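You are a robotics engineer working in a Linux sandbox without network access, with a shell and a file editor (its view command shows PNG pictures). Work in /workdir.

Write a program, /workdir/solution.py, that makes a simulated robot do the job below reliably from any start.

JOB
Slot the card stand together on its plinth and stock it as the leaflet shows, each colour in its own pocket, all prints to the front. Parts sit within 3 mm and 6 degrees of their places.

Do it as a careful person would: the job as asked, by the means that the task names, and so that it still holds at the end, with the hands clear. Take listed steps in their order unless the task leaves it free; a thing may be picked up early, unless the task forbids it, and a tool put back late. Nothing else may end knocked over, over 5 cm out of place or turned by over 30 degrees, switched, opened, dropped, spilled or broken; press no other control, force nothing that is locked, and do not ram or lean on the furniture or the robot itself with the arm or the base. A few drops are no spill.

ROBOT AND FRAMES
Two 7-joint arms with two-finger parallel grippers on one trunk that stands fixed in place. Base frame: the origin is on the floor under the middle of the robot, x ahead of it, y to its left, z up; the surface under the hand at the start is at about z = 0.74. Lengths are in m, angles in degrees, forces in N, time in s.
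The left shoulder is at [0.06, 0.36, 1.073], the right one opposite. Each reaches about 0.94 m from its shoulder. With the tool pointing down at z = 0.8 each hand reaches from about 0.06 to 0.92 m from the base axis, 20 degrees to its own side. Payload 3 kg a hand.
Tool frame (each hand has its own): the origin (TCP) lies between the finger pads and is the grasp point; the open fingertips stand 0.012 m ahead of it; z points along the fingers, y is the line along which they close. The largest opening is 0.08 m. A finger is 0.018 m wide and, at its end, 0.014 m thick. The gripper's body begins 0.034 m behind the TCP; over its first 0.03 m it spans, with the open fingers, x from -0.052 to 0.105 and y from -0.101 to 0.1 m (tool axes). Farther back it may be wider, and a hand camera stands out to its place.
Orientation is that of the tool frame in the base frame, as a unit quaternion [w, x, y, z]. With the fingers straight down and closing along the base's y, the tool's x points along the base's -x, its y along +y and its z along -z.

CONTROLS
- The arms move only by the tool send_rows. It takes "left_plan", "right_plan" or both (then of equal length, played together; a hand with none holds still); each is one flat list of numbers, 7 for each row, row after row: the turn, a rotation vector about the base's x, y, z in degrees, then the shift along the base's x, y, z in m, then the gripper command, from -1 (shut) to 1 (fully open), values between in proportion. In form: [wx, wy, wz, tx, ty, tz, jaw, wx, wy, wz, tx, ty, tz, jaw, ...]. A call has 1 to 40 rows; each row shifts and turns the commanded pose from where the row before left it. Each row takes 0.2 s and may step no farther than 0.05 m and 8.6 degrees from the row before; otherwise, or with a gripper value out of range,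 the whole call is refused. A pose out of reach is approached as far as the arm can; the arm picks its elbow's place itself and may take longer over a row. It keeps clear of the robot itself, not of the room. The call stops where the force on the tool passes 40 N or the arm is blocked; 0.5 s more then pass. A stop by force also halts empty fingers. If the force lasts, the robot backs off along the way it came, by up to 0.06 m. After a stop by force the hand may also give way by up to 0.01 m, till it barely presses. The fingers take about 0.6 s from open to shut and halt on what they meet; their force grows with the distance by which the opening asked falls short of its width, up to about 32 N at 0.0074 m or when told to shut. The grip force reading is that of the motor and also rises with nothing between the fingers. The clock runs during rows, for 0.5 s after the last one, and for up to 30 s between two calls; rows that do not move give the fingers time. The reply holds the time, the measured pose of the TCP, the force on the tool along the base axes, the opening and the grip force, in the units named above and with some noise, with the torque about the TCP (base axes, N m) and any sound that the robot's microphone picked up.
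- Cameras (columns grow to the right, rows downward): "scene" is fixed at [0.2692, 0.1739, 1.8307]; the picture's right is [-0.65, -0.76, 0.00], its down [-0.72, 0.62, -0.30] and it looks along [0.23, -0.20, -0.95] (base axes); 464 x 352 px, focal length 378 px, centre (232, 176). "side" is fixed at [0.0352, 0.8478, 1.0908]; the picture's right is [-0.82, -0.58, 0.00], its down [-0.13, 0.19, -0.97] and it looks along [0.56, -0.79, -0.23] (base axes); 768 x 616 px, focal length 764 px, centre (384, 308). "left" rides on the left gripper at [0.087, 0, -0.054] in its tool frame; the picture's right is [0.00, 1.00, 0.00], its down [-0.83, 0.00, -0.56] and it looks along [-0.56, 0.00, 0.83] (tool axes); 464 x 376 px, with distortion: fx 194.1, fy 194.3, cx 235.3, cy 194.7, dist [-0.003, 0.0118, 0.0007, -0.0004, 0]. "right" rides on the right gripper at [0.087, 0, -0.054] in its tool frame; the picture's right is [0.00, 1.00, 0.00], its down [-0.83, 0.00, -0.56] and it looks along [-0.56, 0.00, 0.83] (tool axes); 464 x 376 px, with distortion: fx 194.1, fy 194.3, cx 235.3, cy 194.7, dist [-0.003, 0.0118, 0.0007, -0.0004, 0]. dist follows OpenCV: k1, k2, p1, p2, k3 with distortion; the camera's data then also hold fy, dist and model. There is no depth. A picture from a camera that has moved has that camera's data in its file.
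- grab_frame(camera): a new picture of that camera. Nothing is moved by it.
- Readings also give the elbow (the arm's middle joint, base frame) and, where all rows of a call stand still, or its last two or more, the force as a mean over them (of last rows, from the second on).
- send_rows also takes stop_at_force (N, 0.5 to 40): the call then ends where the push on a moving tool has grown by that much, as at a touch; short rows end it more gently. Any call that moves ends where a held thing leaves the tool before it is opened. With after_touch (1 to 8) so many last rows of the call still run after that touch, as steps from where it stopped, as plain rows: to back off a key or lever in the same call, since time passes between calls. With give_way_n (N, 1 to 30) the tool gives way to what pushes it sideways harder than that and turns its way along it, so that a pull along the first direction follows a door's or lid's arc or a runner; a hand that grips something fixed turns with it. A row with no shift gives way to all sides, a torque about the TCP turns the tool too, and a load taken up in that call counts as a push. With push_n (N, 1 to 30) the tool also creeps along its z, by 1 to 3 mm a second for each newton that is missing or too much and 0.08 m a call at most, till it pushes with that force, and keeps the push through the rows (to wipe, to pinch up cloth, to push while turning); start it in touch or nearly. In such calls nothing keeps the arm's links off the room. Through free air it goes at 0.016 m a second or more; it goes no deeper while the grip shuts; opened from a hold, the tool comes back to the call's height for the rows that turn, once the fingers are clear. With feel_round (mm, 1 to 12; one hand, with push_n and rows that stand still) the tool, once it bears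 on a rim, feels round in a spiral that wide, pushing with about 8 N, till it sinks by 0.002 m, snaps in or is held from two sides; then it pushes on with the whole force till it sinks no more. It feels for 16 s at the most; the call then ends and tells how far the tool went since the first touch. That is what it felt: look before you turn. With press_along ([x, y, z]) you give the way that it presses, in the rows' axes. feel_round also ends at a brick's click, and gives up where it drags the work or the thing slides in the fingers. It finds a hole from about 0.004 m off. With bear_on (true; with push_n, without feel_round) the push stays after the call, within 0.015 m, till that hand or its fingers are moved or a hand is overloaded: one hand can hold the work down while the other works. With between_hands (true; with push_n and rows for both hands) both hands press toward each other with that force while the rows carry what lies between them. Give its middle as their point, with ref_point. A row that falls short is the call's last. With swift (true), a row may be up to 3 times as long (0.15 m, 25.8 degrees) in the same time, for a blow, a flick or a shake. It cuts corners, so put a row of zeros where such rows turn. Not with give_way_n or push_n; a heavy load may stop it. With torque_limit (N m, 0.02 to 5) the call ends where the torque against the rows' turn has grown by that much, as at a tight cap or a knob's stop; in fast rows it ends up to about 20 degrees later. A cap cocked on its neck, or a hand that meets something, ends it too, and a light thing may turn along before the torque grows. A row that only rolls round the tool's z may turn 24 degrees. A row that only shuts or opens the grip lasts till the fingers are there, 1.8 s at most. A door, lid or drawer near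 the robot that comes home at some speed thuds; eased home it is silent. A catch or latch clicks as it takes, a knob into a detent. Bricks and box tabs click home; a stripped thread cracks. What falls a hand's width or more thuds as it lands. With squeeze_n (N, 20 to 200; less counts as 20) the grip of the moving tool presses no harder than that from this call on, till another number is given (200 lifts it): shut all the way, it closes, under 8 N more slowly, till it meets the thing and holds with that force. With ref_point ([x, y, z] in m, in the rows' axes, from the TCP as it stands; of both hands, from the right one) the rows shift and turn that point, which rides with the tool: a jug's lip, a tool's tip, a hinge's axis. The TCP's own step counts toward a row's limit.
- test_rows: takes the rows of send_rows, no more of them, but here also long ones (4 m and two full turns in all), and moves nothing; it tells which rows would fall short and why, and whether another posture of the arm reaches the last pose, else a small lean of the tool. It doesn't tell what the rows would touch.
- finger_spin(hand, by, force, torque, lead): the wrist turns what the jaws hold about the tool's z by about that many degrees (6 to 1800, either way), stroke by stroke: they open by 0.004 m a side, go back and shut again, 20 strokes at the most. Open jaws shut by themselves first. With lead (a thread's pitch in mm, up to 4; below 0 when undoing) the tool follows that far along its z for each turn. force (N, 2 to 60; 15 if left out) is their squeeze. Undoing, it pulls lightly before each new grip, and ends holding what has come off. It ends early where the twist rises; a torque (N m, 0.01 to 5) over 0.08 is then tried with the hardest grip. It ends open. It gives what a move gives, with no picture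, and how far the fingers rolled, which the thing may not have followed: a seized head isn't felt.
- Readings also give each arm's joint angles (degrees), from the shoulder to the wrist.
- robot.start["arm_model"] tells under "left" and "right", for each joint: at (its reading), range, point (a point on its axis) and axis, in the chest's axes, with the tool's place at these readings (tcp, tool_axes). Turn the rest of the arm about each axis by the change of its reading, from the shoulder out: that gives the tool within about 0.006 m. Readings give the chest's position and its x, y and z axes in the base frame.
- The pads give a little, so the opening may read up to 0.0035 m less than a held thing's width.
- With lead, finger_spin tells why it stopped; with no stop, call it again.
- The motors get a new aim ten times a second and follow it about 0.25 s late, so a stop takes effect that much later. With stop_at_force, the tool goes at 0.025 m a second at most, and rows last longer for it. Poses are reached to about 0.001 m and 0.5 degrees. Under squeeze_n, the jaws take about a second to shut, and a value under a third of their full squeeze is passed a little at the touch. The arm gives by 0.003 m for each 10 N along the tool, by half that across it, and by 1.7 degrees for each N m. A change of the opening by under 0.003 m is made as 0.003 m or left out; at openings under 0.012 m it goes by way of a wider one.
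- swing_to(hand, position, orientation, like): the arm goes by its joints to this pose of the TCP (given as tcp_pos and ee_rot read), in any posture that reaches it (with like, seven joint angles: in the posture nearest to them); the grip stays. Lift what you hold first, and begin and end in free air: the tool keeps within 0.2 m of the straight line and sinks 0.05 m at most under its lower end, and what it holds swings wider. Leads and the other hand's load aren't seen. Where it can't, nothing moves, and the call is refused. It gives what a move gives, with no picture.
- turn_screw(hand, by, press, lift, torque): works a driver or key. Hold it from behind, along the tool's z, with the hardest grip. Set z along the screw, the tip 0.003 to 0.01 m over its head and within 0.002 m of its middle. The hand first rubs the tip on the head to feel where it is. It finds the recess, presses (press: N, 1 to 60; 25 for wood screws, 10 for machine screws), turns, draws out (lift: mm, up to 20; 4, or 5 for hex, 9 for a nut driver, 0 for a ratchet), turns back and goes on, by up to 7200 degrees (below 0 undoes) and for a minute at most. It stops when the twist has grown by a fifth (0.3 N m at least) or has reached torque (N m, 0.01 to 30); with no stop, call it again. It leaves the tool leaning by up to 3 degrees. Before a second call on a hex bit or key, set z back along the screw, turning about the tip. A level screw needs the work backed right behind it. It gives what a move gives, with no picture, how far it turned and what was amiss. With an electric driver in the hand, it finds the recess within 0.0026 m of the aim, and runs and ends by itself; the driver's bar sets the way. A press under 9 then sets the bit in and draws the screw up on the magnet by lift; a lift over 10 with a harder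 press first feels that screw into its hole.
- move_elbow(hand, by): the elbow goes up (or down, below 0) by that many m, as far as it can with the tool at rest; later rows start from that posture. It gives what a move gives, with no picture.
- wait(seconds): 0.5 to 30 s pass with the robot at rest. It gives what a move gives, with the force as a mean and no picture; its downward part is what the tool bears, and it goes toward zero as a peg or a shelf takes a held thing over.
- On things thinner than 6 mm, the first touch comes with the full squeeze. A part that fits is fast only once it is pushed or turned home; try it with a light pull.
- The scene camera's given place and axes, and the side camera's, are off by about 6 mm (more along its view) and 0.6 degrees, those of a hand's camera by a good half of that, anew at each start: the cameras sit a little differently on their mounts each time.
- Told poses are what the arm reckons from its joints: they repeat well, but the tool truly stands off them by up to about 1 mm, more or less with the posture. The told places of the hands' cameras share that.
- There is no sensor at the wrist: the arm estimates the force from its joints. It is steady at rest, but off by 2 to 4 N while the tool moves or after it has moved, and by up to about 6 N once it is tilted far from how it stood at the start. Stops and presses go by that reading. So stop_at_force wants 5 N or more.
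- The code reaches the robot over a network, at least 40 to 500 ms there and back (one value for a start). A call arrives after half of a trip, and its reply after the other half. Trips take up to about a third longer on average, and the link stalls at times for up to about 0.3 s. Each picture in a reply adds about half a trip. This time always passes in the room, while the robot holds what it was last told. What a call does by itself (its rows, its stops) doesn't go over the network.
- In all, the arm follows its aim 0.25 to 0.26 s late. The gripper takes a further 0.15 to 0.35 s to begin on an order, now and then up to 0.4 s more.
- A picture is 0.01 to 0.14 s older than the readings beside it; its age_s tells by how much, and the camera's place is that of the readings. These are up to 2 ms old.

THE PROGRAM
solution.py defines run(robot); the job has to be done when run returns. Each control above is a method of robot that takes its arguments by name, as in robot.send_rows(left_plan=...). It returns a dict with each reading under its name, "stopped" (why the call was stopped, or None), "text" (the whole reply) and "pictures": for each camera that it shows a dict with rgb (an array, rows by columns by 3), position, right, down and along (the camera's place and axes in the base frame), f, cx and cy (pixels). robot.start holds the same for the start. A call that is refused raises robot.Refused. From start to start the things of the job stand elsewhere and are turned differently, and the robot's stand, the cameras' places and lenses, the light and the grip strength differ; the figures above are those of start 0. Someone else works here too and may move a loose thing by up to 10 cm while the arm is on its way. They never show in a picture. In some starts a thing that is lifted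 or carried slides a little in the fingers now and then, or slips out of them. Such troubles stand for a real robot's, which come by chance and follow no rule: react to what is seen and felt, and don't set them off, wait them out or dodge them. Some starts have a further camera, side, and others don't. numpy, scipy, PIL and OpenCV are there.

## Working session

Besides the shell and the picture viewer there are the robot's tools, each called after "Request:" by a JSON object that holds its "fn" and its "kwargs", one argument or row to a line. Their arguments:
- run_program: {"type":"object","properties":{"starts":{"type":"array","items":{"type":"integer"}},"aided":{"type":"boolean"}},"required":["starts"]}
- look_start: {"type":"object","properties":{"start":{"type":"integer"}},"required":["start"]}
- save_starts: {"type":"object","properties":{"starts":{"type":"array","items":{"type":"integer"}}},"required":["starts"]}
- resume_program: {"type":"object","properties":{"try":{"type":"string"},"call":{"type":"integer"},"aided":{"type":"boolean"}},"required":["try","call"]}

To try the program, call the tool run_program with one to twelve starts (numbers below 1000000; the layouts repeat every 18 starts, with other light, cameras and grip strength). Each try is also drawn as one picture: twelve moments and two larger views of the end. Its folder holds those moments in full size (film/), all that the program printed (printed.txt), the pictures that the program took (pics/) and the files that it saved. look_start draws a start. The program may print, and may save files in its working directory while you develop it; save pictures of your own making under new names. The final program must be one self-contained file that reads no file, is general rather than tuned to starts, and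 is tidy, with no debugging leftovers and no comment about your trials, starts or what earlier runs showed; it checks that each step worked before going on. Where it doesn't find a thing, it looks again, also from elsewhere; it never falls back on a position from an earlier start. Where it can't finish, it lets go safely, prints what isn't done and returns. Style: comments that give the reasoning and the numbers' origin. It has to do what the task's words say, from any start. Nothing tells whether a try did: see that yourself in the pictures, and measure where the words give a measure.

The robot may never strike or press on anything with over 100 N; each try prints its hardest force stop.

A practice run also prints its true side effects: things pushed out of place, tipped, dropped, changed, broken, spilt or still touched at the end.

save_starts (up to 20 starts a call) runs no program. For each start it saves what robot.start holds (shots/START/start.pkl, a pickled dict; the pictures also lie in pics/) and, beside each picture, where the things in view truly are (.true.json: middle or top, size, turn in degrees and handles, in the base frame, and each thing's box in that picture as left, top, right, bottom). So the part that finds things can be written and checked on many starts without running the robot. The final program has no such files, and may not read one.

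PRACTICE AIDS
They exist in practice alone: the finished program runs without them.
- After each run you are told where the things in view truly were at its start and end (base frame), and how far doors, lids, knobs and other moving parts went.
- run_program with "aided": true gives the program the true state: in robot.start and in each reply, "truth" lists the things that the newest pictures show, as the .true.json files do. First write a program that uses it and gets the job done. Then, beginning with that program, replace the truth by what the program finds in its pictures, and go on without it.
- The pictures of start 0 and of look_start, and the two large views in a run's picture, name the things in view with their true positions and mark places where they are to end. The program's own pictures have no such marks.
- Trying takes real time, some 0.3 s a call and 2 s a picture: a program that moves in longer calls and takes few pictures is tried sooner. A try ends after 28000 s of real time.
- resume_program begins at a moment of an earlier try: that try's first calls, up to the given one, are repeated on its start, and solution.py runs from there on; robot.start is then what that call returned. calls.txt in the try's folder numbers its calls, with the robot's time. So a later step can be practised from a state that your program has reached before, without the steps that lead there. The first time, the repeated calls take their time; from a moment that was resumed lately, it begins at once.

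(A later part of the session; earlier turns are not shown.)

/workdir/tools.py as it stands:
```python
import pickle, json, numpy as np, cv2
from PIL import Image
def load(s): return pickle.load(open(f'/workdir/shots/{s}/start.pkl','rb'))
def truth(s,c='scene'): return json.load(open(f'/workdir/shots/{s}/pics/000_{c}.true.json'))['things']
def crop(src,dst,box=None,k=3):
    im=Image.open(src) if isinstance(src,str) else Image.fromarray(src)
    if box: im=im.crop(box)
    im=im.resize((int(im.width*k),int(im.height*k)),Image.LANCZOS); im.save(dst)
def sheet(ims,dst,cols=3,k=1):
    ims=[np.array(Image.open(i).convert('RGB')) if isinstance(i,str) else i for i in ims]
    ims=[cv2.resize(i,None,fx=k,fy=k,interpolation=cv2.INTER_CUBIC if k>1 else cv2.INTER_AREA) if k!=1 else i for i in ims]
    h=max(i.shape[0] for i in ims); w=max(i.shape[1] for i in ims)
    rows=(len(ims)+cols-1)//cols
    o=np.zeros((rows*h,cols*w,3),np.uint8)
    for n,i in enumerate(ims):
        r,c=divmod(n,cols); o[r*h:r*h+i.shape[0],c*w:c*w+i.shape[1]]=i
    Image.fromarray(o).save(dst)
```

```bash
cd /workdir; cat > solution.py <<'E'
import numpy as np, pickle, os, sys, time
from scipy.spatial.transform import Rotation as Rot
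def quat(q): return Rot.from_quat([q[1],q[2],q[3],q[0]]).as_matrix()
def Rz(a): return Rot.from_euler('z',a,degrees=True).as_matrix()
def Ry(a): return Rot.from_euler('y',a,degrees=True).as_matrix()
DOWN=np.diag([-1.,1,-1])
def run(robot):
    print(os.getcwd(), os.listdir('.'), sys.version)
    st={'r':robot.start}
    log=[]
    def go(h,p,R):
        r=st['r']; p0=np.array(r[h+'_tcp_pos']); R0=quat(r[h+'_ee_rot'])
        d=np.array(p)-p0; w=Rot.from_matrix(R@R0.T).as_rotvec(degrees=True)
        n=int(max(np.linalg.norm(d)/0.04,np.linalg.norm(w)/8))+1
        rows=[*(w/n),*(d/n),1.0]*n+[0,0,0,0,0,0,1.0]
        t=time.time()
        r=robot.send_rows(**{h+'_plan':[float(x) for x in rows]}); st['r']=r
        print(h,np.round(p,3),r[h+'_tcp_pos'],r['stopped'],list(r.get('pictures',{})),round(time.time()-t,2),r[h+'_joint angles'])
        return r
    def shot(c):
        t=time.time()
        r=robot.grab_frame(camera=c); log.append(r); print('  shot',len(log)-1,round(time.time()-t,2)); return r
    r=go('left',[0.45,0.33,1.0],DOWN); print(r['text']); r=shot('left'); print(r['text'], r.keys())
    # plinth
    go('right',[0.58,-0.044,0.92],DOWN); shot('right')
    go('right',[0.52,-0.044,0.85],DOWN); shot('right')
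    go('right',[0.60,-0.044,0.90],Ry(25)@DOWN); shot('right')
    # leaflet
    go('right',[0.68,-0.05,0.95],Ry(-20)@DOWN); shot('right')
    go('right',[0.70,-0.10,0.87],Ry(-15)@DOWN); shot('right')
    go('right',[0.70,0.03,0.87],Ry(-15)@DOWN); shot('right')
    go('right',[0.72,0.03,0.98],Ry(-25)@DOWN); shot('right')
    go('right',[0.72,-0.1,0.98],Ry(-25)@DOWN); shot('right')
    # shelves
    go('right',[0.45,-0.31,0.98],DOWN)
    go('right',[0.42,-0.31,0.87],DOWN); shot('right')
    go('right',[0.42,-0.31,0.89],Rz(60)@DOWN); shot('right')
    go('right',[0.42,-0.31,0.89],Rz(-60)@DOWN); shot('right')
    go('right',[0.6,-0.31,0.95],DOWN); shot('right')
    # rack
    go('left',[0.42,0.33,0.90],Rz(18)@DOWN); shot('left')
    go('left',[0.55,0.37,0.92],Rz(18)@DOWN); shot('left')
    go('left',[0.55,0.37,0.92],Rz(-72)@DOWN); shot('left')
    go('left',[0.55,0.37,0.92],Rz(108)@DOWN); shot('left')
    go('left',[0.66,0.405,0.92],Rz(150)@DOWN); shot('left')
    shot('side'); shot('scene')
    pickle.dump(log,open('log.pkl','wb'))
    print(robot.test_rows(left_plan=[0,0,0,0.5,0,0,1]))
E
```

```text
(no output)
```

Request:
{"fn": "run_program", "kwargs": {
  "starts": [0],
  "aided": true
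}}

```text
start 0: the program ran to its end; ended at 45 s after 40 calls; force stops 0; side effects: none; picture: runs/003_start0/film.png
truly, at the start (base frame, m): card stand plinth middle [0.516, -0.044, 0.748], turned -94.0 degrees; price sign middle [0.38, 0.315, 0.77], turned -72.0 degrees; low cross board middle [0.423, 0.329, 0.777], turned -72.0 degrees; cross board middle [0.466, 0.342, 0.792], turned -72.0 degrees; cross board middle [0.509, 0.356, 0.792], turned -72.0 degrees; tall cross board middle [0.552, 0.37, 0.797], turned -72.0 degrees; stepped cheek middle [0.595, 0.384, 0.802], turned -72.0 degrees; stepped cheek middle [0.637, 0.398, 0.802], turned -72.0 degrees; pocket shelf middle [0.3, -0.325, 0.773], turned -87.0 degrees; pocket shelf middle [0.404, -0.31, 0.778], turned -90.0 degrees; pocket shelf middle [0.463, -0.31, 0.778], turned -90.0 degrees; note card pack middle [0.578, -0.366, 0.798], turned -90.0 degrees; note card pack middle [0.632, -0.24, 0.798], turned 72.0 degrees; note card pack middle [0.522, -0.366, 0.798], turned -90.0 degrees; note card pack middle [0.7, -0.311, 0.79], turned -121.0 degrees; note card pack middle [0.578, -0.254, 0.798], turned -90.0 degrees
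truly, at the end (base frame, m): card stand plinth middle [0.516, -0.044, 0.748], turned -94.0 degrees; price sign middle [0.38, 0.315, 0.77], turned -72.0 degrees; low cross board middle [0.423, 0.329, 0.777], turned -72.0 degrees; cross board middle [0.466, 0.342, 0.792], turned -72.0 degrees; cross board middle [0.509, 0.356, 0.792], turned -72.0 degrees; tall cross board middle [0.552, 0.37, 0.797], turned -72.0 degrees; stepped cheek middle [0.595, 0.384, 0.802], turned -72.0 degrees; stepped cheek middle [0.637, 0.398, 0.802], turned -72.0 degrees; pocket shelf middle [0.3, -0.325, 0.773], turned -87.0 degrees; pocket shelf middle [0.404, -0.31, 0.778], turned -90.0 degrees; pocket shelf middle [0.463, -0.31, 0.778], turned -90.0 degrees; note card pack middle [0.578, -0.366, 0.798], turned -90.0 degrees; note card pack middle [0.632, -0.24, 0.798], turned 72.0 degrees; note card pack middle [0.522, -0.366, 0.798], turned -90.0 degrees; note card pack middle [0.7, -0.311, 0.79], turned -121.0 degrees; note card pack middle [0.578, -0.254, 0.798], turned -90.0 degrees
)', 'left hand would fall short': 'row 1 (row 1: the arm is stretched; short by 0.298 m and 0.0 degrees; no clear posture reaches the last pose from here)', 'truth': [{'name': 'card stand plinth', 'centre': [0.516, -0.044, 0.748], 'size': [0.2, 0.178, 0.016], 'yaw': -94.0, 'tilt': 0, 'foot_top_z': [0.74, 0.756]}, {'name': 'price sign', 'centre': [0.38, 0.315, 0.77], 'size': [0.07, 0.005, 0.044], 'yaw': -72.0, 'tilt': 0, 'foot_top_z': [0.748, 0.792]}, {'name': 'low cross board', 'centre': [0.423, 0.329, 0.777], 'size': [0.196, 0.005, 0.058], 'yaw': -72.0, 'tilt': 0, 'foot_top_z': [0.748, 0.806]}, {'name': 'cross board', 'centre': [0.466, 0.342, 0.792], 'size': [0.196, 0.005, 0.088], 'yaw': -72.0, 'tilt':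 0, 'foot_top_z': [0.748, 0.836]}, {'name': 'cross board', 'centre': [0.509, 0.356, 0.792], 'size': [0.196, 0.005, 0.088], 'yaw': -72.0, 'tilt': 0, 'foot_top_z': [0.748, 0.836]}, {'name': 'tall cross board', 'centre': [0.552, 0.37, 0.797], 'size': [0.196, 0.005, 0.099], 'yaw': -72.0, 'tilt': 0, 'foot_top_z': [0.748, 0.847]}, {'name': 'stepped cheek', 'centre': [0.595, 0.384, 0.802], 'size': [0.136, 0.005, 0.109], 'yaw': -72.0, 'tilt': 0, 'foot_top_z': [0.748, 0.857]}, {'name': 'stepped cheek', 'centre': [0.637, 0.398, 0.802], 'size': [0.136, 0.005, 0.109], 'yaw': -72.0, 'tilt': 0, 'foot_top_z': [0.748, 0.857]}, {'name': 'pocket shelf', 'centre': [0.3, -0.325, 0.773], 'size': [0.181, 0.03, 0.06], 'yaw': -87.0, 'tilt': 19, 'foot_top_z': [0.74, 0.806]}, {'name': 'pocket shelf', 'centre': [0.404, -0.31, 0.778], 'size': [0.181, 0.03, 0.06], 'yaw': -90.0, 'tilt': 0, 'foot_top_z': [0.748, 0.808]}, {'name': 'pocket shelf', 'centre': [0.463, -0.31, 0.778], 'size': [0.181, 0.03, 0.06], 'yaw': -90.0, 'tilt': 0, 'foot_top_z': [0.748, 0.808]}, {'name': 'note card pack', 'centre': [0.578, -0.366, 0.798], 'size': [0.076, 0.024, 0.1], 'yaw': -90.0, 'tilt': 0, 'foot_top_z': [0.748, 0.848]}, {'name': 'note card pack', 'centre': [0.632, -0.24, 0.798], 'size': [0.076, 0.024, 0.1], 'yaw': 72.0, 'tilt': 0, 'foot_top_z': [0.748, 0.848]}, {'name': 'note card pack', 'centre': [0.522, -0.366, 0.798], 'size': [0.076, 0.024, 0.1], 'yaw': -90.0, 'tilt': 0, 'foot_top_z': [0.748, 0.848]}, {'name': 'note card pack', 'centre': [0.7, -0.311, 0.79], 'size': [0.076, 0.024, 0.1], 'yaw': -121.0, 'tilt': 0, 'foot_top_z': [0.74, 0.84]}, {'name': 'note card pack', 'centre': [0.578, -0.254, 0.798], 'size': [0.076, 0.024, 0.1], 'yaw': -90.0, 'tilt': 0, 'foot_top_z': [0.748, 0.848]}], 'pictures': {}}
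```

```bash
cd /workdir; ls runs/003_start0 runs/003_start0/*/ | head -90; cut -c1-220 runs/003_start0/printed.txt | head -120; head -20 runs/003_start0/calls.txt
```

```text
runs/003_start0:
calls.txt
film
film.png
log.pkl
pics
printed.txt
solution.py

runs/003_start0/film/:
00_0s.png
01_6s.png
02_6s.png
03_11s.png
04_18s.png
05_26s.png
06_26s.png
07_32s.png
08_43s.png
09_45s.png
10_45s.png
11_45s.png

runs/003_start0/pics/:
000_left.json
000_left.png
000_right.json
000_right.png
000_scene.json
000_scene.png
000_side.json
000_side.png
002_left.json
002_left.png
004_right.json
004_right.png
007_right.json
007_right.png
009_right.json
009_right.png
011_right.json
011_right.png
014_right.json
014_right.png
016_right.json
016_right.png
018_right.json
018_right.png
020_right.json
020_right.png
024_right.json
024_right.png
026_right.json
026_right.png
029_right.json
029_right.png
031_right.json
031_right.png
033_left.json
033_left.png
036_left.json
036_left.png
038_left.json
038_left.png
041_left.json
041_left.png
043_left.json
043_left.png
044_side.json
044_side.png
045_scene.json
045_scene.png
/workdir/runs/003_start0 ['.link', 'solution.py', 'printed.txt', 'pics'] 3.13.15 (main, Aug  5 2026, 12:25:43) [GCC 15.3.0]
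left [0.45 0.33 1.  ] [0.45, 0.33, 0.9996] None [] 0.89 [7.7, -21.8, -3.4, 152.9, -1.6, 48.9, 5.6]
time_s: 1.6
left_tcp_pos: [0.45, 0.33, 0.9996]
left_ee_rot: [0.0, 0.0, 1.0, -0.001]
left_ft_force: [1.3, 0.0, -0.6]
left_moment: [-0.07, 0.06, -0.01]
left_finger_gap: 0.0801
left_grip_force: 0.0
left_joint angles: [7.7, -21.8, -3.4, 152.9, -1.6, 48.9, 5.6]
left_elbow: [0.0201, 0.3699, 1.3971]
right_tcp_pos: [0.5742, -0.3195, 1.0046]
right_ee_rot: [0.0, 0.0, 1.0, 0.0]
right_ft_force: [0.4, -0.5, -0.1]
right_moment: [0.07, 0.05, -0.07]
right_finger_gap: 0.0801
right_grip_force: 0.1
right_joint angles: [3.5, -0.8, 0.9, 129.9, 0.0, 50.9, 4.5]
right_elbow: [0.138, -0.3539, 1.3899]
left joints allow a turn about the tool's z of: [260.0, -160.0]
chest position: [-0.0, 0.0, 1.0731]
chest axes: [[1.0, 0.0001, 0.0], [-0.0001, 1.0, 0.0], [0.0, 0.0, 1.0]]
  shot 0 0.61
taken dict_keys(['stopped', 'text', 'taken', 'truth', 'pictures'])
right [ 0.58  -0.044  0.92 ] [0.5797, -0.0445, 0.9197] None [] 1.38 [20.5, 21.2, 11.3, 113.9, -5.8, 45.5, 35.1]
  shot 1 0.46
right [ 0.52  -0.044  0.85 ] [0.5196, -0.0439, 0.8499] None [] 0.79 [23.1, 22.1, 11.1, 125.6, -7.7, 32.9, 39.9]
  shot 2 0.45
right [ 0.6   -0.044  0.9  ] [0.6005, -0.0438, 0.8996] None [] 0.91 [15.9, 38.7, 14.1, 86.9, 3.0, 77.4, 27.4]
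  shot 3 0.39
right [ 0.68 -0.05  0.95] [0.6801, -0.0506, 0.9507] None [] 1.08 [24.2, 25.5, 3.2, 107.2, -19.7, 30.9, 42.5]
  shot 4 0.39
right [ 0.7  -0.1   0.87] [0.6996, -0.0999, 0.87] None [] 0.8 [18.8, 34.0, 3.8, 105.4, -17.0, 27.6, 36.0]
  shot 5 0.43
right [0.7  0.03 0.87] [0.6999, 0.031, 0.8699] None [] 0.86 [29.5, 43.6, 3.4, 87.8, -17.5, 37.1, 44.7]
  shot 6 0.35
right [0.72 0.03 0.98] [0.7202, 0.0294, 0.9801] None [] 0.74 [32.0, 34.3, 0.0, 89.5, -21.6, 36.4, 47.3]
  shot 7 0.45
right [ 0.72 -0.1   0.98] [0.721, -0.1007, 0.9796] None [] 0.92 [22.6, 24.4, -0.7, 106.5, -20.1, 27.0, 38.1]
  shot 8 0.37
right [ 0.45 -0.31  0.98] [0.4497, -0.3097, 0.9799] None [] 1.51 [10.4, -19.3, -3.2, 154.1, -1.0, 45.1, 7.9]
right [ 0.42 -0.31  0.87] [0.4202, -0.3102, 0.8705] None [] 0.91 [10.3, -6.4, -2.6, 162.8, -1.4, 23.8, 9.3]
  shot 9 0.43
right [ 0.42 -0.31  0.89] [0.42, -0.3098, 0.8896] None [] 1.34 [16.5, -10.4, -9.4, 162.6, -3.4, 27.9, -49.9]
  shot 10 0.48
right [ 0.42 -0.31  0.89] [0.4197, -0.3103, 0.8892] None [] 2.24 [1.3, -10.4, 7.2, 162.8, 2.7, 27.5, 66.2]
  shot 11 0.54
right [ 0.6  -0.31  0.95] [0.5999, -0.3105, 0.9503] None [] 1.34 [1.1, 8.3, 4.2, 127.2, -1.1, 44.9, 5.9]
  shot 12 0.43
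left [0.42 0.33 0.9 ] [0.4201, 0.3304, 0.9003] None [] 0.79 [5.0, -12.7, -0.4, 162.7, 0.0, 30.3, 22.5]
  shot 13 0.5
left [0.55 0.37 0.92] [0.5501, 0.3697, 0.9203] None [] 0.88 [2.1, 3.9, -3.2, 138.9, 0.4, 37.2, 16.8]
  shot 14 0.52
left [0.55 0.37 0.92] [0.5503, 0.3697, 0.9202] None [] 1.65 [-1.8, 4.0, 0.6, 138.6, 0.3, 37.5, -73.4]
  shot 15 0.48
left [0.55 0.37 0.92] [0.5501, 0.37, 0.9196] None [] 4.01 [-85.7, 61.7, 89.9, 132.8, -68.4, 71.2, -208.7]
  shot 16 0.67
left [0.66  0.405 0.92 ] [0.6596, 0.404, 0.9208] None [] 1.17 [-69.8, 59.7, 79.3, 110.3, -63.6, 71.3, -177.1]
  shot 17 0.48
  shot 18 0.8
  shot 19 0.34
{'stopped': None, 'text': 'left hand would fall short: row 1 (row 1: the arm is stretched; short by 0.298 m and 0.0 degrees; no clear posture reaches the last pose from here)', 'left hand would fall short': 'row 1 (row 1
1 1.6 s send_rows
2 1.7 s grab_frame
3 4.1 s send_rows
4 4.2 s grab_frame
5 5.6 s send_rows
6 5.6 s grab_frame
7 7.3 s send_rows
8 7.3 s grab_frame
9 9.4 s send_rows
10 9.4 s grab_frame
11 10.9 s send_rows
12 10.9 s grab_frame
13 12.6 s send_rows
14 12.6 s grab_frame
15 14.1 s send_rows
16 14.1 s grab_frame
17 15.8 s send_rows
18 15.8 s grab_frame
19 18.4 s send_rows
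20 19.8 s send_rows
```

View /workdir/runs/002_start2/pics/000_side.png

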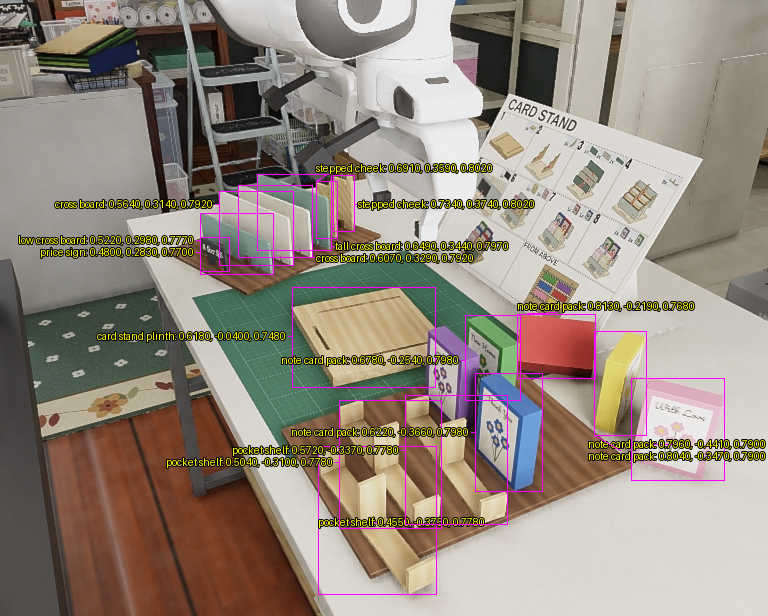

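```bash
cd /workdir; cp runs/003_start0/log.pkl log0.pkl; python3 -c "
from tools import *
L=pickle.load(open('log0.pkl','rb'))
im=[list(r['pictures'].values())[0]['rgb'] for r in L]
print(L[1]['pictures']['right'].keys())
sheet([im[i][::-1,::-1] for i in (5,6,7,8)],'v/a.png',2,2)
sheet([im[i][::-1,::-1] for i in (1,2,9,10,11,12)],'v/b.png',3,1.4)
sheet([im[i][::-1,::-1] for i in (13,15,16,17)],'v/c.png',2,2)
"
```

```text
dict_keys(['position', 'right', 'down', 'along', 'f', 'cx', 'cy', 'fy', 'dist', 'model', 'age_s', 'rgb'])
```

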